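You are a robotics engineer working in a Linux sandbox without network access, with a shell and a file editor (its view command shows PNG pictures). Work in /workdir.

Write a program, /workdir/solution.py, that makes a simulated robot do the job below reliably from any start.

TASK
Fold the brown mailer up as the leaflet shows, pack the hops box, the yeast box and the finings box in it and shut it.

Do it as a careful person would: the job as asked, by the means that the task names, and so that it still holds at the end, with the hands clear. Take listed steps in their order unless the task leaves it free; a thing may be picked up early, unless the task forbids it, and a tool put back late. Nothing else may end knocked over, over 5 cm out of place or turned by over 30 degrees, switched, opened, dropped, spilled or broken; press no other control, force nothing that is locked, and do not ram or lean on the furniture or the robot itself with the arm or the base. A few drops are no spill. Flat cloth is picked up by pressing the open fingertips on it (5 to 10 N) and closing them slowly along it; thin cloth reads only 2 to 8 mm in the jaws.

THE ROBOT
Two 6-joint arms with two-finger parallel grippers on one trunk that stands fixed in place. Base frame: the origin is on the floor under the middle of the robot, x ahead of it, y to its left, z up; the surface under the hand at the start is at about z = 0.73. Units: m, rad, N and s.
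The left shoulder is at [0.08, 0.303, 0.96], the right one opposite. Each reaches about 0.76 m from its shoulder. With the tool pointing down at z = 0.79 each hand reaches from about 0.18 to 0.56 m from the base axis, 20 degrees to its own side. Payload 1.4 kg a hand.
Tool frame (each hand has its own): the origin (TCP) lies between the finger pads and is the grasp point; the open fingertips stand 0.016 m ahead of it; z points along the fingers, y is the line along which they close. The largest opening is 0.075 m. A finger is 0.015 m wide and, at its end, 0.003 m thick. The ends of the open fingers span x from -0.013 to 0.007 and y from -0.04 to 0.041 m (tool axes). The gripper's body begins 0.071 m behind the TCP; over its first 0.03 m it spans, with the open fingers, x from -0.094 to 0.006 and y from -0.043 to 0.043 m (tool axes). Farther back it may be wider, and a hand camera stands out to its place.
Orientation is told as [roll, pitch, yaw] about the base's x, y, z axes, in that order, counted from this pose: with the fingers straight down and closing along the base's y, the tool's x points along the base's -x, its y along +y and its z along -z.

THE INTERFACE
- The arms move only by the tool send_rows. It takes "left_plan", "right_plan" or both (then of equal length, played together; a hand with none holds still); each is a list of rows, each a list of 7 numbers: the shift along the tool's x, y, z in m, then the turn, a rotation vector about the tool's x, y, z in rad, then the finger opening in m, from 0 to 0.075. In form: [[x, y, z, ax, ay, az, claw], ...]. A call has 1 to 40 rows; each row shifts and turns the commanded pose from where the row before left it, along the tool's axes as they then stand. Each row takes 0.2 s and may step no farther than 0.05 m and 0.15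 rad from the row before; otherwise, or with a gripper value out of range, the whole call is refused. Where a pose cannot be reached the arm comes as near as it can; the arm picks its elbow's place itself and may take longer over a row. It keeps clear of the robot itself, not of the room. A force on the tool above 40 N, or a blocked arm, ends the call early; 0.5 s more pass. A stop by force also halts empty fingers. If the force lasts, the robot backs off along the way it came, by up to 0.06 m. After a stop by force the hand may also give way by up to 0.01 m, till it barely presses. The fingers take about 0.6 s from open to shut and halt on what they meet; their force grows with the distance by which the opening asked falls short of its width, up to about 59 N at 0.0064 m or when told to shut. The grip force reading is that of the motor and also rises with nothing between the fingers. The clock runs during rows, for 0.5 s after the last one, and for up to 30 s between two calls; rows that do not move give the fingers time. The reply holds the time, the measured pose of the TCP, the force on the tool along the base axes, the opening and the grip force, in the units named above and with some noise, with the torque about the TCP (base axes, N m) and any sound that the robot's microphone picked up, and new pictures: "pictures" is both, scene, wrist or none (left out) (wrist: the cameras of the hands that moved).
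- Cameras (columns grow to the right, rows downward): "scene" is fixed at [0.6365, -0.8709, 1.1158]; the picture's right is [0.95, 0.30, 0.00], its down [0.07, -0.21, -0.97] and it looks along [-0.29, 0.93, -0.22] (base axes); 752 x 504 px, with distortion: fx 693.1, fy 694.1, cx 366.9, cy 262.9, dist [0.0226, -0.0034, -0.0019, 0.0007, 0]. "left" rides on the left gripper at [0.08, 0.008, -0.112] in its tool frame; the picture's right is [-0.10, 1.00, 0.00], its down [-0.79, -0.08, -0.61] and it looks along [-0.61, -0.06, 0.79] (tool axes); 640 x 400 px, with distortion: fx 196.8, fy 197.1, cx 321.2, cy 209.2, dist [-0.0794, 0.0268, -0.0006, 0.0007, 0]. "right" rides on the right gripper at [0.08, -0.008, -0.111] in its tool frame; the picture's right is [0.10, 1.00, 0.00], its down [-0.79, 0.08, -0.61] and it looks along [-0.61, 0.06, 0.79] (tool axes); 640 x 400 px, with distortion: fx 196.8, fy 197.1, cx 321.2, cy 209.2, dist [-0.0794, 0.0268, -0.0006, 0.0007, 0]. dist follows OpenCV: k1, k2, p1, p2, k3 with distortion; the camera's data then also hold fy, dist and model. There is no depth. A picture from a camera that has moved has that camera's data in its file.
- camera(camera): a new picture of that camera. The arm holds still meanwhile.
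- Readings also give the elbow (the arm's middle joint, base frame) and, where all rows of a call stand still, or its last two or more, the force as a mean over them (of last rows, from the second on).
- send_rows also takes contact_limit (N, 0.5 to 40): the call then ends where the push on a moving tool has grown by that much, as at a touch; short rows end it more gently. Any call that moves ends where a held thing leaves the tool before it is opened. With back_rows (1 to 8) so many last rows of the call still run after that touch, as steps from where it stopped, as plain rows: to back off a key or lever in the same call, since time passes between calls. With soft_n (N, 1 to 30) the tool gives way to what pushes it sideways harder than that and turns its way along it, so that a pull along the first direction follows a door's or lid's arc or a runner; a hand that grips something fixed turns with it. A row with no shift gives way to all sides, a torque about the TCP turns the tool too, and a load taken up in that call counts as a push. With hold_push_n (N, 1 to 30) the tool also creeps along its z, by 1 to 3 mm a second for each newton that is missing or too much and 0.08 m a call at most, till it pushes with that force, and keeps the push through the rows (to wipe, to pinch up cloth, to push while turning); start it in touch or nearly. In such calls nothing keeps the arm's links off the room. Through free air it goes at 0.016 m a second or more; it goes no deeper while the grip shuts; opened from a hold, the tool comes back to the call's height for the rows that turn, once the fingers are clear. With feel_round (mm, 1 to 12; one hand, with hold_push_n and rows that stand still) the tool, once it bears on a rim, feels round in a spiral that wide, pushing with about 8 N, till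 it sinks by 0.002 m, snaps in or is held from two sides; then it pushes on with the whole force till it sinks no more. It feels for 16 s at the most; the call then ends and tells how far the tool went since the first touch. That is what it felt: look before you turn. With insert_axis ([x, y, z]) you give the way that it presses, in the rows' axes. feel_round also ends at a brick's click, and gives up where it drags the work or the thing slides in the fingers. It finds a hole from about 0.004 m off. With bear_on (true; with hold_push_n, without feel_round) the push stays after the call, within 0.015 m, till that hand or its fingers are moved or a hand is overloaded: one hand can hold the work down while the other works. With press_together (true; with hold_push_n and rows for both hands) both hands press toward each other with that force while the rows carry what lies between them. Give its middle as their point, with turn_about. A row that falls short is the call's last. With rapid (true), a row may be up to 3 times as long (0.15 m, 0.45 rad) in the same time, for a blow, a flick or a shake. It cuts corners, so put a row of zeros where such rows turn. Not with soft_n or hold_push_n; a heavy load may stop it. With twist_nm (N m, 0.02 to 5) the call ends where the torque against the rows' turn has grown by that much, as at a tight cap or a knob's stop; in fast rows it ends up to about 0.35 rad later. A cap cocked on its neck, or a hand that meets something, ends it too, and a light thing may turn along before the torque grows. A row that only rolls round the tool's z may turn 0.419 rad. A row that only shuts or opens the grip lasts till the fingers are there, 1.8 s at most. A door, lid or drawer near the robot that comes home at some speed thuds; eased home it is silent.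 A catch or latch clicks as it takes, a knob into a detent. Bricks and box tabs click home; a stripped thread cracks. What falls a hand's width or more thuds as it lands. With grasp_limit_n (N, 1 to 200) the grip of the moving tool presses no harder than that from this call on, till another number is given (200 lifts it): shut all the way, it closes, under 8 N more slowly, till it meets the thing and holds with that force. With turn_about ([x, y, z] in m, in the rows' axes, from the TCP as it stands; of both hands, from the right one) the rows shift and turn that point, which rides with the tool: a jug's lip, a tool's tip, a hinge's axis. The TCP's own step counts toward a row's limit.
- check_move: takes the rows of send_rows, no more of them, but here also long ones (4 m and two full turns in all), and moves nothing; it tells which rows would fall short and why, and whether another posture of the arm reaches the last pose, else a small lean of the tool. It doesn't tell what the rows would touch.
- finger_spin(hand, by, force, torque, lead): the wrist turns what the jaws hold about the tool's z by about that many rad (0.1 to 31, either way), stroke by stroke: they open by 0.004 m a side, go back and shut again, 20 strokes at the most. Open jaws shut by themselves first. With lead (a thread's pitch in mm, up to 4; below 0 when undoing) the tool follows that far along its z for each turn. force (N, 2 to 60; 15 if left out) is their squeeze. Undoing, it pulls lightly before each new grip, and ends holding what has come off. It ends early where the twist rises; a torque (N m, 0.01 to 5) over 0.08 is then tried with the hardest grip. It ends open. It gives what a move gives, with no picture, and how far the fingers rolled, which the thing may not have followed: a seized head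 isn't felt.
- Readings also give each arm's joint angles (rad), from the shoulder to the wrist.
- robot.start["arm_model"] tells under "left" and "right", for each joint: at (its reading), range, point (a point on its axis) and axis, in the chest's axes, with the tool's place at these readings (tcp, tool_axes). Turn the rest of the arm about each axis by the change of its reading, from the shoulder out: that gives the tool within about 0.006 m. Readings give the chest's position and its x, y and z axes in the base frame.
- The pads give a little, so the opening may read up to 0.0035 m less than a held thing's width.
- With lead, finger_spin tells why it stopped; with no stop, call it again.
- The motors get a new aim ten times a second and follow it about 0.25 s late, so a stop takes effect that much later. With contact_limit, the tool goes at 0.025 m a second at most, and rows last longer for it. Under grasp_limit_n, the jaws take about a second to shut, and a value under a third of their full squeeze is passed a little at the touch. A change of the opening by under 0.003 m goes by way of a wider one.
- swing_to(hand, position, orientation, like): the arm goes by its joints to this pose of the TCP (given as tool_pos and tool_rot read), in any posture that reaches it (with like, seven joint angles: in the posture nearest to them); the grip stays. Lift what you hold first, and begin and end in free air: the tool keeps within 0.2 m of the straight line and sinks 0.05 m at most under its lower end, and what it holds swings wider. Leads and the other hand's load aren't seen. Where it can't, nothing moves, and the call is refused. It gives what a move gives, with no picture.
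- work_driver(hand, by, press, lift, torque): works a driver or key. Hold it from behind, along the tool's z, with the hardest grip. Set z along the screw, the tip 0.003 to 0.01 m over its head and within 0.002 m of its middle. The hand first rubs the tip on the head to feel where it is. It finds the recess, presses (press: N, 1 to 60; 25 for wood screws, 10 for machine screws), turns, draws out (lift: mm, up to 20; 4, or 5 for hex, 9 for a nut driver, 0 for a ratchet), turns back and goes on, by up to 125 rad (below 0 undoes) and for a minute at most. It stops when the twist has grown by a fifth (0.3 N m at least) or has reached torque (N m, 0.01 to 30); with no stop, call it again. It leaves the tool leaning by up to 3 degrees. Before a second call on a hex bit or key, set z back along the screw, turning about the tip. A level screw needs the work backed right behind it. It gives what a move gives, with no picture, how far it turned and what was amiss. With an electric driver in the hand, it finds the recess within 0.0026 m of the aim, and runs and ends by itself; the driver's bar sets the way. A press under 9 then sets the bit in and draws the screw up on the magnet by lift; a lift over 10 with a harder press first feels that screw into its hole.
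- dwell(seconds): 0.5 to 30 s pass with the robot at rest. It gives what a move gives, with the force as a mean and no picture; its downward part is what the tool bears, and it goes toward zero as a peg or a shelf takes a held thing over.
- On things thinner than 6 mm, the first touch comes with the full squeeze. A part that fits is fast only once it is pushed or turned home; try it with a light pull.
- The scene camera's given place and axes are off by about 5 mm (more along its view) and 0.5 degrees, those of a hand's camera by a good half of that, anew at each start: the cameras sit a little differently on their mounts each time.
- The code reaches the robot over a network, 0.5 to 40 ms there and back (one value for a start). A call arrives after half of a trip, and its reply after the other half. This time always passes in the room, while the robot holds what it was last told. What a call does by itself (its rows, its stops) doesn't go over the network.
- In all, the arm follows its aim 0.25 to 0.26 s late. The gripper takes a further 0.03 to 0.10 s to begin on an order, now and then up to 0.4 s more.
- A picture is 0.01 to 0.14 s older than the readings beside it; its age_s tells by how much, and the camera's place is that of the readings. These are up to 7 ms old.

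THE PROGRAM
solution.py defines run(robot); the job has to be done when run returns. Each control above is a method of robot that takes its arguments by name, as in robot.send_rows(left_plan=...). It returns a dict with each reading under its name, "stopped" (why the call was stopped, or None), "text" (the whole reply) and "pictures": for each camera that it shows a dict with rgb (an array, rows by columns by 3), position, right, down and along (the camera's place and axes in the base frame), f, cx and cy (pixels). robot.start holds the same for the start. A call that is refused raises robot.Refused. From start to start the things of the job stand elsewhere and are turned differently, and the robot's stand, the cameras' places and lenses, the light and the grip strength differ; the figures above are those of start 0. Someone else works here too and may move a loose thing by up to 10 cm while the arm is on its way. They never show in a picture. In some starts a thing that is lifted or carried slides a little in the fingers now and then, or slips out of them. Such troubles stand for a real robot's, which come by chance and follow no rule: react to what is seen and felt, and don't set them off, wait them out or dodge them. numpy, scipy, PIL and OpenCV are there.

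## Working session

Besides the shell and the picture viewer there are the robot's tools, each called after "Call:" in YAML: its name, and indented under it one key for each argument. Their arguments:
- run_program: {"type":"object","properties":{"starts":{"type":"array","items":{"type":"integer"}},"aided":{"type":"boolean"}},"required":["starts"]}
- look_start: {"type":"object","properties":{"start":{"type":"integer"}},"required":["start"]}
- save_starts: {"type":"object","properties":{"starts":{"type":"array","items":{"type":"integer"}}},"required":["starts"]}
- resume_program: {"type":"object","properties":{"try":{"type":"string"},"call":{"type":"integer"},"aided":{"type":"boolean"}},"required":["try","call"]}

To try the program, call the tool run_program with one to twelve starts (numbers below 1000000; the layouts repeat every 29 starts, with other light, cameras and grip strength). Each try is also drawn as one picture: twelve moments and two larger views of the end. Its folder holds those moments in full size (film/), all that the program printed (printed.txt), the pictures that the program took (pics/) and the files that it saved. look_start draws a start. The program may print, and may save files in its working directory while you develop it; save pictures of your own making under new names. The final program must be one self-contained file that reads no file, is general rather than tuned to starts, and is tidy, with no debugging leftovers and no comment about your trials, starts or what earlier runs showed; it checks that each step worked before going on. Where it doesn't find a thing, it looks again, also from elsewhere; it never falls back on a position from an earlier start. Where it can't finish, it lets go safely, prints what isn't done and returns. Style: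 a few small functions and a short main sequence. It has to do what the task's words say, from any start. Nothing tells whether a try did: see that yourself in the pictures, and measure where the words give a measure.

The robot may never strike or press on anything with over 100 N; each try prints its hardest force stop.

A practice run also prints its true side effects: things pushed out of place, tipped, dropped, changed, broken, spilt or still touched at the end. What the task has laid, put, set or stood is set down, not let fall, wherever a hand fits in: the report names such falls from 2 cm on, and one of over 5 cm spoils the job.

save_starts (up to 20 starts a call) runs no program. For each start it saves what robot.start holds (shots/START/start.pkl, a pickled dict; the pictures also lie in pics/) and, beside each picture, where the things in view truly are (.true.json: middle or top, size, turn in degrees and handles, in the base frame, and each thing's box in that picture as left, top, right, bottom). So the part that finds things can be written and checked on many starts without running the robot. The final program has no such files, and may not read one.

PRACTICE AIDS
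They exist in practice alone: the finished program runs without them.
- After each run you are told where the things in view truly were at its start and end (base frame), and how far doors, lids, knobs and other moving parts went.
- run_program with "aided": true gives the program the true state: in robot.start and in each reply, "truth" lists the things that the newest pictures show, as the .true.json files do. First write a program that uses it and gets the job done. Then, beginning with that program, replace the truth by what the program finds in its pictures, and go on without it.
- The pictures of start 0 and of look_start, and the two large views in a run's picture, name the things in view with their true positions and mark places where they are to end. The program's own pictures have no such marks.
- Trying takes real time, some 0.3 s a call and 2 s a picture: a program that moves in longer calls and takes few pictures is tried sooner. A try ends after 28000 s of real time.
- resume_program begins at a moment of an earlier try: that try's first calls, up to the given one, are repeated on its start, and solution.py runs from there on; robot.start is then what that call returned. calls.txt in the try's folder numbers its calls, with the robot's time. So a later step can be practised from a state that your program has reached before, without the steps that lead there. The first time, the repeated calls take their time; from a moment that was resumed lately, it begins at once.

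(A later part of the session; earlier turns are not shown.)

Call:
run_program:
  starts: [29,49,50,51,52,53]
  aided: true

```text
start 29: the program ran to its end; ended at 814 s after 245 calls; force stops 0; side effects: none; picture: runs/076_start29/film.png
truly, at the start (base frame, m): brown mailer middle [0.25, 0.151, 0.731], turned -47.0 degrees; hops box middle [0.127, 0.484, 0.738], turned -101.0 degrees; brown mailer inside top [0.253, 0.154, 0.733], turned -47.0 degrees; yeast box middle [0.581, 0.18, 0.738], turned -151.0 degrees; finings box middle [0.608, 0.26, 0.738], turned 143.0 degrees; brown mailer right front ear middle [0.265, -0.003, 0.731], turned to -0.0 degrees (shut 90.0, open 0.0); brown mailer left back ear middle [0.235, 0.305, 0.731], turned to 0.0 degrees (shut 90.0, open 0.0); brown mailer left lid wing middle [0.312, 0.364, 0.731], turned to 0.0 degrees (shut 90.0, open 0.0); brown mailer right outer wall middle [0.341, 0.054, 0.731], turned to 0.0 degrees (shut 90.0, open 0.0); brown mailer front wall middle [0.181, 0.086, 0.731], turned to 0.0 degrees (shut 90.0, open 0.0); brown mailer right wall top middle [0.367, 0.027, 0.731], turned to 0.0 degrees (shut 90.0, open 0.0); brown mailer back wall middle [0.32, 0.217, 0.731], turned to -0.0 degrees (shut 90.0, open 0.0); brown mailer lid middle [0.389, 0.282, 0.731], turned to -0.0 degrees (shut 90.0, open 0.0); brown mailer right inner wall middle [0.393, -0.001, 0.731], turned to 0.0 degrees (shut 90.0, open 0.0); brown mailer left outer wall middle [0.159, 0.248, 0.731], turned to 0.0 degrees (shut 90.0, open 0.0); brown mailer left wall top middle [0.133, 0.276, 0.731], turned to 0.0 degrees (shut 90.0, open 0.0)
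truly, at the end (base frame, m): brown mailer middle [0.398, 0.075, 0.731], turned -83.0 degrees; brown mailer left wall top middle [0.387, 0.169, 0.801], turned to 79.6 degrees (shut 90.0, open 0.0); brown mailer right wall top middle [0.409, -0.02, 0.801], turned to 79.6 degrees (shut 90.0, open 0.0); brown mailer left outer wall middle [0.386, 0.173, 0.766], turned to 89.7 degrees (shut 90.0, open 0.0); brown mailer left inner wall middle [0.387, 0.166, 0.768], turned to 99.7 degrees (shut 90.0, open 0.0); brown mailer right outer wall middle [0.409, -0.023, 0.766], turned to 89.7 degrees (shut 90.0, open 0.0); brown mailer right inner wall middle [0.408, -0.016, 0.768], turned to 99.7 degrees (shut 90.0, open 0.0); brown mailer lid middle [0.398, 0.075, 0.798], turned to 91.1 degrees (shut 90.0, open 0.0); brown mailer front wall middle [0.336, 0.068, 0.766], turned to 88.9 degrees (shut 90.0, open 0.0); brown mailer back wall middle [0.458, 0.082, 0.766], turned to 91.1 degrees (shut 90.0, open 0.0); leaflet middle [0.552, 0.533, 0.863], turned -48.0 degrees; folded green t-shirt middle [0.684, -0.099, 0.759], turned -45.0 degrees; folded green t-shirt middle [0.679, -0.101, 0.739], turned -47.0 degrees
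truly, parts that move: brown mailer right front ear turns from 90 (shut) to 0 (open) degrees: -0 at the start, -28.6 to 161 on the way, 89.7 at the end; brown mailer left back ear turns from 90 (shut) to 0 (open) degrees: 0 at the start, -6.3 to 156.9 on the way, 89.6 at the end; brown mailer left lid wing turns from 90 (shut) to 0 (open) degrees: 0 at the start, -15.6 to 93.4 on the way, 89.1 at the end; brown mailer right outer wall turns from 90 (shut) to 0 (open) degrees: 0 at the start, -1 to 90.3 on the way, 89.7 at the end; brown mailer front wall turns from 90 (shut) to 0 (open) degrees: 0 at the start, 0 to 148.6 on the way, 88.9 at the end; brown mailer right wall top turns from 90 (shut) to 0 (open) degrees: 0 at the start, -1 to 98.9 on the way, 79.6 at the end; brown mailer back wall turns from 90 (shut) to 0 (open) degrees: -0 at the start, -0.1 to 92.6 on the way, 91.1 at the end; brown mailer lid turns from 90 (shut) to 0 (open) degrees: -0 at the start, -32.5 to 91.1 on the way, 91.1 at the end
The mailer is folded, packed and shut.

start 49: the program ran to its end; ended at 752 s after 234 calls; force stops 0; side effects: none; picture: runs/076_start49/film.png
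truly, at the start (base frame, m): brown mailer middle [0.292, -0.024, 0.731], turned -89.0 degrees; hops box middle [0.591, 0.236, 0.738], turned 113.0 degrees; brown mailer inside top [0.296, -0.024, 0.733], turned -89.0 degrees; yeast box middle [0.693, -0.249, 0.738], turned -30.0 degrees; finings box middle [0.398, -0.224, 0.738], turned 97.0 degrees; brown mailer left outer wall middle [0.289, 0.109, 0.731], turned to 0.0 degrees (shut 90.0, open 0.0); brown mailer left back ear middle [0.384, 0.101, 0.731], turned to 0.0 degrees (shut 90.0, open 0.0); brown mailer back wall middle [0.388, -0.022, 0.731], turned to -0.0 degrees (shut 90.0, open 0.0); brown mailer left wall top middle [0.288, 0.147, 0.731], turned to 0.0 degrees (shut 90.0, open 0.0); brown mailer left front ear middle [0.194, 0.097, 0.731], turned to -0.0 degrees (shut 90.0, open 0.0); brown mailer left inner wall middle [0.287, 0.184, 0.731], turned to 0.0 degrees (shut 90.0, open 0.0); brown mailer front wall middle [0.196, -0.026, 0.731], turned to 0.0 degrees (shut 90.0, open 0.0); brown mailer left lid wing middle [0.48, 0.093, 0.731], turned to 0.0 degrees (shut 90.0, open 0.0); brown mailer right outer wall middle [0.294, -0.157, 0.731], turned to 0.0 degrees (shut 90.0, open 0.0); brown mailer right wall top middle [0.295, -0.195, 0.731], turned to 0.0 degrees (shut 90.0, open 0.0); brown mailer lid middle [0.482, -0.02, 0.731], turned to -0.0 degrees (shut 90.0, open 0.0)
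truly, at the end (base frame, m): brown mailer middle [0.384, 0.001, 0.731], turned -84.0 degrees; brown mailer left wall top middle [0.373, 0.096, 0.801], turned to 80.3 degrees (shut 90.0, open 0.0); brown mailer right wall top middle [0.394, -0.093, 0.801], turned to 79.8 degrees (shut 90.0, open 0.0); brown mailer left outer wall middle [0.373, 0.099, 0.766], turned to 89.7 degrees (shut 90.0, open 0.0); brown mailer left inner wall middle [0.373, 0.092, 0.768], turned to 99.1 degrees (shut 90.0, open 0.0); brown mailer right outer wall middle [0.395, -0.097, 0.766], turned to 89.7 degrees (shut 90.0, open 0.0); brown mailer right inner wall middle [0.394, -0.089, 0.768], turned to 99.6 degrees (shut 90.0, open 0.0); brown mailer lid middle [0.384, 0.001, 0.798], turned to 91.1 degrees (shut 90.0, open 0.0); brown mailer front wall middle [0.322, -0.006, 0.766], turned to 88.9 degrees (shut 90.0, open 0.0); folded green t-shirt middle [0.407, -0.545, 0.759], turned -89.0 degrees; folded green t-shirt middle [0.403, -0.543, 0.739], turned -91.0 degrees
truly, parts that move: brown mailer left outer wall turns from 90 (shut) to 0 (open) degrees: 0 at the start, 0 to 90.3 on the way, 89.7 at the end; brown mailer left back ear turns from 90 (shut) to 0 (open) degrees: 0 at the start, -3 to 153.2 on the way, 89.6 at the end; brown mailer back wall turns from 90 (shut) to 0 (open) degrees: -0 at the start, -0 to 91.9 on the way, 91.1 at the end; brown mailer left wall top turns from 90 (shut) to 0 (open) degrees: 0 at the start, 0 to 98.7 on the way, 80.3 at the end; brown mailer left front ear turns from 90 (shut) to 0 (open) degrees: -0 at the start, -28.4 to 159.7 on the way, 89.6 at the end; brown mailer left inner wall turns from 90 (shut) to 0 (open) degrees: 0 at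 the start, 0 to 112 on the way, 99.1 at the end; brown mailer front wall turns from 90 (shut) to 0 (open) degrees: 0 at the start, 0 to 148.5 on the way, 88.9 at the end; brown mailer left lid wing turns from 90 (shut) to 0 (open) degrees: 0 at the start, -15.5 to 93.3 on the way, 89.1 at the end
The mailer is folded, packed and shut.

start 50: the program ran to its end; ended at 717 s after 222 calls; force stops 0; side effects: none; picture: runs/076_start50/film.png
truly, at the start (base frame, m): brown mailer middle [0.257, 0.035, 0.731], turned -86.0 degrees; hops box middle [0.352, 0.336, 0.738], turned 18.0 degrees; brown mailer inside top [0.26, 0.036, 0.733], turned -86.0 degrees; yeast box middle [0.49, -0.248, 0.738], turned 159.0 degrees; finings box middle [0.546, -0.092, 0.738], turned 88.0 degrees; brown mailer left back ear middle [0.342, 0.165, 0.731], turned to 0.0 degrees (shut 90.0, open 0.0); brown mailer left lid wing middle [0.438, 0.162, 0.731], turned to 0.0 degrees (shut 90.0, open 0.0); brown mailer left outer wall middle [0.246, 0.168, 0.731], turned to 0.0 degrees (shut 90.0, open 0.0); brown mailer back wall middle [0.352, 0.043, 0.731], turned to -0.0 degrees (shut 90.0, open 0.0); brown mailer left wall top middle [0.244, 0.206, 0.731], turned to 0.0 degrees (shut 90.0, open 0.0); brown mailer lid middle [0.446, 0.05, 0.731], turned to -0.0 degrees (shut 90.0, open 0.0); brown mailer left inner wall middle [0.241, 0.243, 0.731], turned to 0.0 degrees (shut 90.0, open 0.0); brown mailer right wall top middle [0.269, -0.135, 0.731], turned to 0.0 degrees (shut 90.0, open 0.0); brown mailer right outer wall middle [0.267, -0.097, 0.731], turned to 0.0 degrees (shut 90.0, open 0.0); brown mailer right inner wall middle [0.272, -0.172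, 0.731], turned to 0.0 degrees (shut 90.0, open 0.0); brown mailer right back ear middle [0.36, -0.08, 0.731], turned to 0.0 degrees (shut 90.0, open 0.0)
truly, at the end (base frame, m): brown mailer middle [0.402, 0.002, 0.731], turned -85.0 degrees; brown mailer left wall top middle [0.394, 0.097, 0.801], turned to 80.3 degrees (shut 90.0, open 0.0); brown mailer right wall top middle [0.41, -0.093, 0.801], turned to 80.0 degrees (shut 90.0, open 0.0); brown mailer right front ear middle [0.374, -0.096, 0.766], turned to 89.5 degrees (shut 90.0, open 0.0); brown mailer left outer wall middle [0.393, 0.1, 0.766], turned to 89.7 degrees (shut 90.0, open 0.0); brown mailer left inner wall middle [0.394, 0.093, 0.768], turned to 99.1 degrees (shut 90.0, open 0.0); brown mailer right lid wing middle [0.409, -0.085, 0.774], turned to 89.1 degrees (shut 90.0, open 0.0); brown mailer right outer wall middle [0.41, -0.096, 0.766], turned to 89.7 degrees (shut 90.0, open 0.0); brown mailer right inner wall middle [0.409, -0.089, 0.768], turned to 99.3 degrees (shut 90.0, open 0.0); brown mailer lid middle [0.402, 0.002, 0.8], turned to 89.4 degrees (shut 90.0, open 0.0); brown mailer tuck flap middle [0.343, -0.003, 0.768], turned to 90.1 degrees (shut 90.0, open 0.0); brown mailer front wall middle [0.338, -0.003, 0.766], turned to 86.6 degrees (shut 90.0, open 0.0); brown mailer back wall middle [0.462, 0.007, 0.766], turned to 91.1 degrees (shut 90.0, open 0.0); folded green t-shirt middle [0.357, -0.495, 0.759], turned -89.0 degrees; folded green t-shirt middle [0.353, -0.493, 0.739], turned -91.0 degrees; leaflet middle [0.717, 0.075, 0.863], turned -91.0 degrees
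truly, parts that move: brown mailer left back ear turns from 90 (shut) to 0 (open) degrees: 0 at the start, -3.5 to 157.2 on the way, 89.6 at the end; brown mailer left lid wing turns from 90 (shut) to 0 (open) degrees: 0 at the start, -16 to 91.9 on the way, 89.1 at the end; brown mailer left outer wall turns from 90 (shut) to 0 (open) degrees: 0 at the start, 0 to 90.3 on the way, 89.7 at the end; brown mailer back wall turns from 90 (shut) to 0 (open) degrees: -0 at the start, -0 to 91.5 on the way, 91.1 at the end; brown mailer left wall top turns from 90 (shut) to 0 (open) degrees: 0 at the start, 0 to 97.5 on the way, 80.3 at the end; brown mailer lid turns from 90 (shut) to 0 (open) degrees: -0 at the start, -31.5 to 89.4 on the way, 89.4 at the end; brown mailer left inner wall turns from 90 (shut) to 0 (open) degrees: 0 at the start, -0.1 to 108.4 on the way, 99.1 at the end; brown mailer right wall top turns from 90 (shut) to 0 (open) degrees: 0 at the start, -0.7 to 98.8 on the way, 80 at the end
The mailer is folded, packed and shut.

start 51: the program ran to its end; ended at 594 s after 176 calls; force stops 0; side effects: none; picture: runs/076_start51/film.png
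truly, at the start (base frame, m): brown mailer middle [0.355, -0.037, 0.731], turned -65.0 degrees; hops box middle [0.389, 0.232, 0.738], turned -90.0 degrees; brown mailer inside top [0.358, -0.035, 0.733], turned -65.0 degrees; yeast box middle [0.677, -0.275, 0.738], turned 59.0 degrees; finings box middle [0.557, -0.277, 0.738], turned 79.0 degrees; brown mailer left outer wall middle [0.298, 0.084, 0.731], turned to 0.0 degrees (shut 90.0, open 0.0); brown mailer right front ear middle [0.321, -0.188, 0.731], turned to -0.0 degrees (shut 90.0, open 0.0); brown mailer left wall top middle [0.282, 0.118, 0.731], turned to 0.0 degrees (shut 90.0, open 0.0); brown mailer left inner wall middle [0.266, 0.152, 0.731], turned to 0.0 degrees (shut 90.0, open 0.0); brown mailer left back ear middle [0.388, 0.114, 0.731], turned to 0.0 degrees (shut 90.0, open 0.0); brown mailer right wall top middle [0.427, -0.191, 0.731], turned to 0.0 degrees (shut 90.0, open 0.0); brown mailer right outer wall middle [0.411, -0.157, 0.731], turned to 0.0 degrees (shut 90.0, open 0.0); brown mailer right inner wall middle [0.443, -0.225, 0.731], turned to 0.0 degrees (shut 90.0, open 0.0); brown mailer left front ear middle [0.217, 0.034, 0.731], turned to -0.0 degrees (shut 90.0, open 0.0); brown mailer front wall middle [0.268, -0.078, 0.731], turned to 0.0 degrees (shut 90.0, open 0.0); brown mailer back wall middle [0.442, 0.004, 0.731], turned to -0.0 degrees (shut 90.0, open 0.0)
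truly, at the end (base frame, m): brown mailer middle [0.355, 0.006, 0.731], turned -90.0 degrees; hops box middle [0.633, 0.241, 0.738], turned -7.0 degrees; brown mailer inside top [0.359, 0.006, 0.733], turned -90.0 degrees; yeast box middle [0.654, -0.257, 0.738], turned 8.0 degrees; finings box middle [0.557, -0.277, 0.738], turned 79.0 degrees; brown mailer left wall top middle [0.355, 0.148, 0.789], turned to 39.2 degrees (shut 90.0, open 0.0); brown mailer left inner wall middle [0.355, 0.116, 0.803], turned to 70.2 degrees (shut 90.0, open 0.0); brown mailer left front ear middle [0.32, 0.102, 0.766], turned to 89.8 degrees (shut 90.0, open 0.0); brown mailer left outer wall middle [0.355, 0.126, 0.759], turned to 51.4 degrees (shut 90.0, open 0.0); brown mailer right front ear middle [0.319, -0.087, 0.766], turned to 92.4 degrees (shut 90.0, open 0.0); brown mailer left lid wing middle [0.456, 0.119, 0.854], turned to -2.1 degrees (shut 90.0, open 0.0); brown mailer right lid wing middle [0.455, -0.107, 0.855], turned to 0.0 degrees (shut 90.0, open 0.0); brown mailer right inner wall middle [0.354, -0.202, 0.732], turned to 0.3 degrees (shut 90.0, open 0.0); brown mailer right wall top middle [0.354, -0.164, 0.732], turned to 0.1 degrees (shut 90.0, open 0.0); brown mailer left back ear middle [0.397, 0.101, 0.77], turned to 89.5 degrees (shut 90.0, open 0.0); brown mailer right outer wall middle [0.354, -0.127, 0.732], turned to 0.4 degrees (shut 90.0, open 0.0)
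truly, parts that move: brown mailer left outer wall turns from 90 (shut) to 0 (open) degrees: 0 at the start, 0 to 90.3 on the way, 51.4 at the end; brown mailer right front ear turns from 90 (shut) to 0 (open) degrees: -0 at the start, -32.1 to 157.9 on the way, 92.4 at the end; brown mailer left wall top turns from 90 (shut) to 0 (open) degrees: 0 at the start, 0 to 73.1 on the way, 39.2 at the end; brown mailer left inner wall turns from 90 (shut) to 0 (open) degrees: 0 at the start, 0 to 117.8 on the way, 70.2 at the end; brown mailer left back ear turns from 90 (shut) to 0 (open) degrees: 0 at the start, -3.2 to 153.9 on the way, 89.5 at the end; brown mailer right wall top turns from 90 (shut) to 0 (open) degrees: 0 at the start, -0.6 to 0.4 on the way, 0.1 at the end; brown mailer right outer wall turns from 90 (shut) to 0 (open) degrees: 0 at the start, -0.7 to 7.6 on the way, 0.4 at the end; brown mailer right inner wall turns from 90 (shut) to 0 (open) degrees: 0 at the start, 0 to 0.6 on the way, 0.3 at the end
Stopped because a side wall does not lock. Not done: folding the mailer, packing the hops box, packing the finings box, packing the yeast box, shutting it.

start 52: the program ran to its end; ended at 813 s after 255 calls; force stops 1, the hardest at 48 N; side effects: none; picture: runs/076_start52/film.png
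truly, at the start (base frame, m): brown mailer middle [0.294, -0.009, 0.731], turned -93.0 degrees; hops box middle [0.487, 0.198, 0.738], turned -59.0 degrees; brown mailer inside top [0.298, -0.009, 0.733], turned -93.0 degrees; yeast box middle [0.401, -0.272, 0.738], turned -122.0 degrees; finings box middle [0.499, -0.273, 0.738], turned -12.0 degrees; brown mailer left outer wall middle [0.302, 0.124, 0.731], turned to 0.0 degrees (shut 90.0, open 0.0); brown mailer right inner wall middle [0.283, -0.217, 0.731], turned to 0.0 degrees (shut 90.0, open 0.0); brown mailer right wall top middle [0.285, -0.18, 0.731], turned to 0.0 degrees (shut 90.0, open 0.0); brown mailer left wall top middle [0.304, 0.161, 0.731], turned to 0.0 degrees (shut 90.0, open 0.0); brown mailer left back ear middle [0.396, 0.108, 0.732], turned to 0.0 degrees (shut 90.0, open 0.0); brown mailer right outer wall middle [0.287, -0.142, 0.731], turned to -0.0 degrees (shut 90.0, open 0.0); brown mailer right back ear middle [0.382, -0.137, 0.732], turned to 0.0 degrees (shut 90.0, open 0.0); brown mailer left inner wall middle [0.306, 0.199, 0.731], turned to 0.0 degrees (shut 90.0, open 0.0); brown mailer left front ear middle [0.206, 0.118, 0.731], turned to -0.0 degrees (shut 90.0, open 0.0); brown mailer back wall middle [0.39, -0.014, 0.732], turned to 0.0 degrees (shut 90.0, open 0.0); brown mailer front wall middle [0.199, -0.004, 0.731], turned to 0.0 degrees (shut 90.0, open 0.0)
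truly, at the end (base frame, m): brown mailer middle [0.401, 0.0, 0.731], turned -92.0 degrees; brown mailer right wall top middle [0.399, -0.095, 0.801], turned to 79.7 degrees (shut 90.0, open 0.0); brown mailer left wall top middle [0.404, 0.096, 0.801], turned to 79.6 degrees (shut 90.0, open 0.0); brown mailer right outer wall middle [0.398, -0.098, 0.766], turned to 89.7 degrees (shut 90.0, open 0.0); brown mailer right inner wall middle [0.399, -0.091, 0.768], turned to 99.6 degrees (shut 90.0, open 0.0); brown mailer left outer wall middle [0.404, 0.099, 0.766], turned to 89.7 degrees (shut 90.0, open 0.0); brown mailer left inner wall middle [0.404, 0.092, 0.768], turned to 99.7 degrees (shut 90.0, open 0.0); brown mailer lid middle [0.402, 0.0, 0.798], turned to 91.1 degrees (shut 90.0, open 0.0); brown mailer front wall middle [0.339, 0.002, 0.766], turned to 89.2 degrees (shut 90.0, open 0.0); leaflet middle [0.71, -0.049, 0.863], turned -89.0 degrees; folded green t-shirt middle [0.357, -0.595, 0.759], turned -89.0 degrees; folded green t-shirt middle [0.353, -0.593, 0.739], turned -91.0 degrees
truly, parts that move: brown mailer left outer wall turns from 90 (shut) to 0 (open) degrees: 0 at the start, 0 to 90.4 on the way, 89.7 at the end; brown mailer right inner wall turns from 90 (shut) to 0 (open) degrees: 0 at the start, 0 to 110.8 on the way, 99.6 at the end; brown mailer right wall top turns from 90 (shut) to 0 (open) degrees: 0 at the start, -0.8 to 98.9 on the way, 79.7 at the end; brown mailer left wall top turns from 90 (shut) to 0 (open) degrees: 0 at the start, -0.1 to 98.9 on the way, 79.6 at the end; brown mailer left back ear turns from 90 (shut) to 0 (open) degrees: 0 at the start, -6.4 to 155.3 on the way, 89.6 at the end; brown mailer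 right outer wall turns from 90 (shut) to 0 (open) degrees: -0 at the start, -0.6 to 90.4 on the way, 89.7 at the end; brown mailer right back ear turns from 90 (shut) to 0 (open) degrees: 0 at the start, -6.4 to 154.1 on the way, 89.6 at the end; brown mailer left inner wall turns from 90 (shut) to 0 (open) degrees: 0 at the start, -0.2 to 111 on the way, 99.7 at the end
The mailer is folded, packed and shut.

start 53: the program ran to its end; ended at 701 s after 212 calls; force stops 0; side effects: none; picture: runs/076_start53/film.png
truly, at the start (base frame, m): brown mailer middle [0.315, 0.01, 0.731], turned -78.0 degrees; hops box middle [0.442, 0.306, 0.738], turned -169.0 degrees; brown mailer inside top [0.319, 0.011, 0.733], turned -78.0 degrees; yeast box middle [0.528, -0.139, 0.738], turned -176.0 degrees; finings box middle [0.664, -0.235, 0.738], turned 180.0 degrees; brown mailer right front ear middle [0.248, -0.13, 0.731], turned to -0.0 degrees (shut 90.0, open 0.0); brown mailer right wall top middle [0.351, -0.157, 0.731], turned to 0.0 degrees (shut 90.0, open 0.0); brown mailer right outer wall middle [0.343, -0.12, 0.731], turned to 0.0 degrees (shut 90.0, open 0.0); brown mailer right inner wall middle [0.359, -0.194, 0.731], turned to 0.0 degrees (shut 90.0, open 0.0); brown mailer left outer wall middle [0.287, 0.14, 0.731], turned to 0.0 degrees (shut 90.0, open 0.0); brown mailer left wall top middle [0.279, 0.177, 0.731], turned to 0.0 degrees (shut 90.0, open 0.0); brown mailer left inner wall middle [0.271, 0.213, 0.731], turned to 0.0 degrees (shut 90.0, open 0.0); brown mailer left back ear middle [0.382, 0.15, 0.731], turned to 0.0 degrees (shut 90.0, open 0.0); brown mailer left front ear middle [0.197, 0.11, 0.731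], turned to -0.0 degrees (shut 90.0, open 0.0); brown mailer right back ear middle [0.433, -0.09, 0.731], turned to 0.0 degrees (shut 90.0, open 0.0); brown mailer front wall middle [0.221, -0.01, 0.731], turned to 0.0 degrees (shut 90.0, open 0.0)
truly, at the end (base frame, m): brown mailer middle [0.394, -0.001, 0.731], turned -84.0 degrees; brown mailer left wall top middle [0.384, 0.094, 0.801], turned to 79.7 degrees (shut 90.0, open 0.0); brown mailer right wall top middle [0.404, -0.096, 0.801], turned to 80.0 degrees (shut 90.0, open 0.0); brown mailer right front ear middle [0.369, -0.099, 0.766], turned to 89.6 degrees (shut 90.0, open 0.0); brown mailer left outer wall middle [0.384, 0.097, 0.766], turned to 89.7 degrees (shut 90.0, open 0.0); brown mailer left inner wall middle [0.384, 0.09, 0.768], turned to 99.6 degrees (shut 90.0, open 0.0); brown mailer right outer wall middle [0.404, -0.099, 0.766], turned to 89.7 degrees (shut 90.0, open 0.0); brown mailer right inner wall middle [0.404, -0.092, 0.768], turned to 99.3 degrees (shut 90.0, open 0.0); brown mailer lid middle [0.394, -0.001, 0.798], turned to 91.1 degrees (shut 90.0, open 0.0); brown mailer front wall middle [0.332, -0.008, 0.766], turned to 88.3 degrees (shut 90.0, open 0.0); folded green t-shirt middle [0.407, -0.495, 0.759], turned -89.0 degrees; folded green t-shirt middle [0.403, -0.493, 0.739], turned -91.0 degrees
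truly, parts that move: brown mailer right front ear turns from 90 (shut) to 0 (open) degrees: -0 at the start, -40.6 to 157.1 on the way, 89.6 at the end; brown mailer right wall top turns from 90 (shut) to 0 (open) degrees: 0 at the start, -0.5 to 99.1 on the way, 80 at the end; brown mailer right outer wall turns from 90 (shut) to 0 (open) degrees: 0 at the start, -1.1 to 90.4 on the way, 89.7 at the end; brown mailer right inner wall turns from 90 (shut) to 0 (open) degrees: 0 at the start, 0 to 111.2 on the way, 99.3 at the end; brown mailer left outer wall turns from 90 (shut) to 0 (open) degrees: 0 at the start, 0 to 90.3 on the way, 89.7 at the end; brown mailer left wall top turns from 90 (shut) to 0 (open) degrees: 0 at the start, 0 to 98.9 on the way, 79.7 at the end; brown mailer left inner wall turns from 90 (shut) to 0 (open) degrees: 0 at the start, 0 to 111.5 on the way, 99.6 at the end; brown mailer left back ear turns from 90 (shut) to 0 (open) degrees: 0 at the start, -5 to 153 on the way, 89.6 at the end
The mailer is folded, packed and shut.
```

```bash
cd /workdir && ls && W=170 ./nt 076_start51 | tail -70
```

```text
__pycache__
cache
dev
final
mk
nt
pics
runs
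shots
solution.py
src
src_048
start0
v
24 park hops [393 228 89] [640 235 -6] 12.0
25 hops [394 227 89] err [3 0 0] [393 228 5 -91 0 -30 72]
30 set l e[-2 1 1] w47 F5 g24 m [0 0 0] 
33 look t109 0.91 [356 -41 25] err [0 1 0] 
36 dragged l e[-9 -1 0] w0 F12 g32 r e[ 9 -6 0] w0 F10 g29 m [-13 48 -23] 
38 look t121 0.87 [324 -2 1] err [ 0 0 -1] 
42 lifted l e[-2 -1 -3] w60 F12 g3 r e[-6 -3 -4] w0 F28 g41 m [0 0 1] lw=38
44 look t137 0.89 [324 -2 1] err [1 0 0] lw 11
49 under l e[ 0 2 -1] w50 F4 g1 r e[-4 -4 0] w66 F21 g0 m [-1 0 0] lw=25
50 pinched r e[-3 -3 0] w66 F20 g0 m [-1 0 0] BA=48 LI=13 lw=16
54 over r e[-3 -1 -1] w66 F21 g0 m [-3 0 1] LI=-30 lw=-15
58 look t185 0.81 [326 -1 0] err [1 1 0] BA 75 LI -6
61 lid held m [-10 -5 1] tilt 1 BA=85 LI=-4
63 look t202 0.82 [396 -6 1] err [ 1 -1 0] BA 75 LI -6
65 tipped l e[ 0 0 -1] w0 F8 g41 m [3 1 0] tilt 17 BA=64 LI=-10
66 pinched r e[7 3 6] w7 F3 g6 m [ 3 1 -2] tilt 11 FR=30 BA=58 LI=-11
68 bent m [24 8 0] tilt 9 FR=94 BA=59
71 look t236 0.81 [347 0 0] err [0 0 0] BA 62 LI -9 FR 55
74 lid held m [-2 -8 1] BA=87 LI=-6
75 look t247 0.69 [365 -7 1] err [2 1 1] BA 87 LI -5 FR 53
78 bear r e[ 0 -1 -2] w0 F7 g41 m [-1 -2 0] FR=138 BA=88 LI=-8 lfe=-4 rfe=-4
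79 bear r e[ 1 -2 -3] w0 F15 g40 m [-1 -2 0] FR=141 BA=88 LI=-8 lfe=-8 rfe=-8
80 bear r e[ 1 -2 -2] w0 F19 g41 m [-1 -2 0] FR=144 BA=88 LI=-8 lfe=-14 rfe=-14
81 bear r e[ 1 -1 -2] w0 F23 g41 m [-1 -2 0] FR=146 BA=88 LI=-8 lfe=-20 rfe=-20
83 stood r e[2 0 0] w0 F3 g40 m [-2 -1 -1] FR=89 BA=88 LI=-8 lfe=-15 rfe=-15
85 look t279 0.80 [363 -12 1] err [ 1 -1 0] BA 75 LI -6 FR 88 lfe -15 rfe -15
90 ear l e[-3 2 -1] w66 F18 g0 r e[0 0 0] w0 F5 g41 m [-1 1 0] FR=89 BA=69 lfe=-15 rfe=-15 rbe=152
94 ear l e[-3 2 -1] w66 F18 g0 m [0 1 0] FR=83 BA=69 lfe=-15 rfe=158
97 look t335 0.80 [363 -12 1] err [ 0 -1 1] BA 68 LI -6 FR 83 rbe 89 rfe 94
102 ear l e[ 0 -1 1] w0 F5 g41 r e[-3 -3 0] w66 F20 g0 m [ 0 1 -1] FR=84 BA=67 LI=-9 lbe=154
106 ear r e[-2 -3 -1] w66 F18 g0 m [0 1 0] FR=83 BA=67 lfe=157
109 look t391 0.80 [364 -12 1] err [ 1 -1 0] BA 66 LI -6 FR 81 lbe 90 lfe 92
112 lid held m [-7 5 0] FR=82 BA=88 LI=-7
113 look t404 0.76 [360 4 0] err [2 0 0] BA 86 LI -4(+3) FR 81
119 look t420 0.78 [367 6 -1] err [-1 -2 0] BA 91 LI -7(+3) FR 82 lo 29
122 stood l e[ 2 -2 -1] w0 F4 g41 m [1 2 0] FR=89 BA=92 LI=-10 lo=28
123 upright m [1 2 0] FR=89 BA=92 LI=-10 lo=28
125 raised l e[-1 0 -1] w62 F5 g0 m [1 2 0] FR=89 BA=92 LI=-9 lt=66 li=19
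126 rolled l e[2 2 0] w31 F5 g6 m [1 1 0] FR=89 BA=91 LI=-9 lt=73
127 squeezed l e[-4 1 -4] w8 F7 g38 m [-7 0 0] tilt 2 FR=89 BA=91 LI=-8 lt=68 li=112
129 stroked l e[-3 2 3] w9 F25 g18 m [-6 0 0] FR=89 BA=89 LI=-9 lt=69 li=111
130 released l e[ 4 -5 -1] w30 F2 g0 m [-10 0 0] FR=89 BA=86 LI=-6 lo=58 lt=40 li=66
132 look t457 0.77 [357 6 -1] err [ 1 -1 0] BA 75 LI -4 FR 88 lo 50 lt -1(-40) li 104(+39)
135 lid held m [-3 3 0] FR=89 BA=89 LI=-6 lt=39 li=64
136 look t471 0.71 [362 1 -1] err [ 0 -2 0] BA 86(-3) LI -1(+5) FR 89
137 upright m [0 2 0] tilt 1 FR=89 BA=92 LI=-8 lt=39 li=64
139 raised l e[-2 2 -4] w75 F7 g0 m [0 1 0] tilt 1 FR=89 BA=92 LI=-8 lt=39 li=64
140 rolled l e[ 3 -1 0] w30 F2 g0 m [-1 -2 0] FR=89 BA=90 LI=-7 lt=60 li=100
141 squeezed l e[-3 0 -3] w8 F6 g38 m [-5 -1 0] tilt 1 FR=88 BA=91 LI=-7 lt=64 li=116
143 stroked l e[1 1 3] w9 F16 g11 m [-4 -1 0] FR=88 BA=90 LI=-7 lt=65 li=115
144 released l e[ 4 -6 0] w30 F2 g0 m [-7 -1 0] FR=88 BA=88 LI=-5 lo=52 lt=39 li=68
146 look t498 0.78 [357 0 0] err [ 1 -1 0] BA 75 LI -5 FR 88 lo 51 lt -15(-54) li 119(+51)
149 lid held m [-4 2 0] FR=88 BA=89 LI=-6 lt=39 li=68
150 look t513 0.73 [361 0 -1] err [ 0 -2 0] BA 86 LI -2(+4) FR 88
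151 upright m [0 2 0] tilt 1 FR=88 BA=91 LI=-8 lt=39 li=68
153 raised l e[-1 2 -5] w75 F6 g0 m [0 2 0] tilt 1 FR=88 BA=92 LI=-8 lt=39 li=68
154 rolled l e[3 0 0] w33 F2 g1 m [ 0 -1 0] FR=88 BA=91 LI=-8 lt=58 li=101
155 squeezed l e[-3 1 -4] w8 F9 g39 m [-4 0 0] tilt 1 FR=88 BA=91 LI=-8 lt=62 li=118
157 stroked l e[-1 2 4] w9 F25 g20 m [-3 1 0] FR=88 BA=91 LI=-8 lt=64 li=116
158 released l e[ 5 -5 0] w30 F3 g0 m [-5 1 0] FR=88 BA=89 LI=-6 lo=52 lt=39 li=70
160 look t541 0.78 [358 -1 -1] err [1 0 0] BA 75 LI -5 FR 87 lo 51 lt -19(-58) li 123(+53)
163 lid held m [-4 1 0] FR=88 BA=89 LI=-5 lt=39 li=69
164 look t556 0.74 [362 1 -1] err [1 0 0] BA 86(-3) LI -1(+5) FR 88
165 upright m [-1 0 0] FR=88 BA=90 LI=-7 lt=39 li=69
167 raised l e[-2 1 -4] w75 F4 g0 m [-1 0 0] FR=88 BA=91 LI=-7 lt=39 li=69
168 rolled l e[ 3 -1 0] w28 F3 g0 m [-2 -3 1] FR=88 BA=91 LI=-8 lt=58 li=104
169 squeezed l e[-3 0 -4] w8 F8 g39 m [-6 -1 0] tilt 1 FR=88 BA=91 LI=-8 lt=62 li=118
171 stroked l e[0 2 3] w9 F23 g16 m [-5 0 0] FR=88 BA=91 LI=-8 lt=64 li=116
172 released l e[ 4 -6 -1] w30 F2 g0 m [-7 0 0] FR=88 BA=90 LI=-7 lo=52 lt=39 li=70
174 look t583 0.80 [357 1 -1] err [0 0 0] BA 75 LI -4 FR 87 lo 52 lt -24(-63) li 128(+57)
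```

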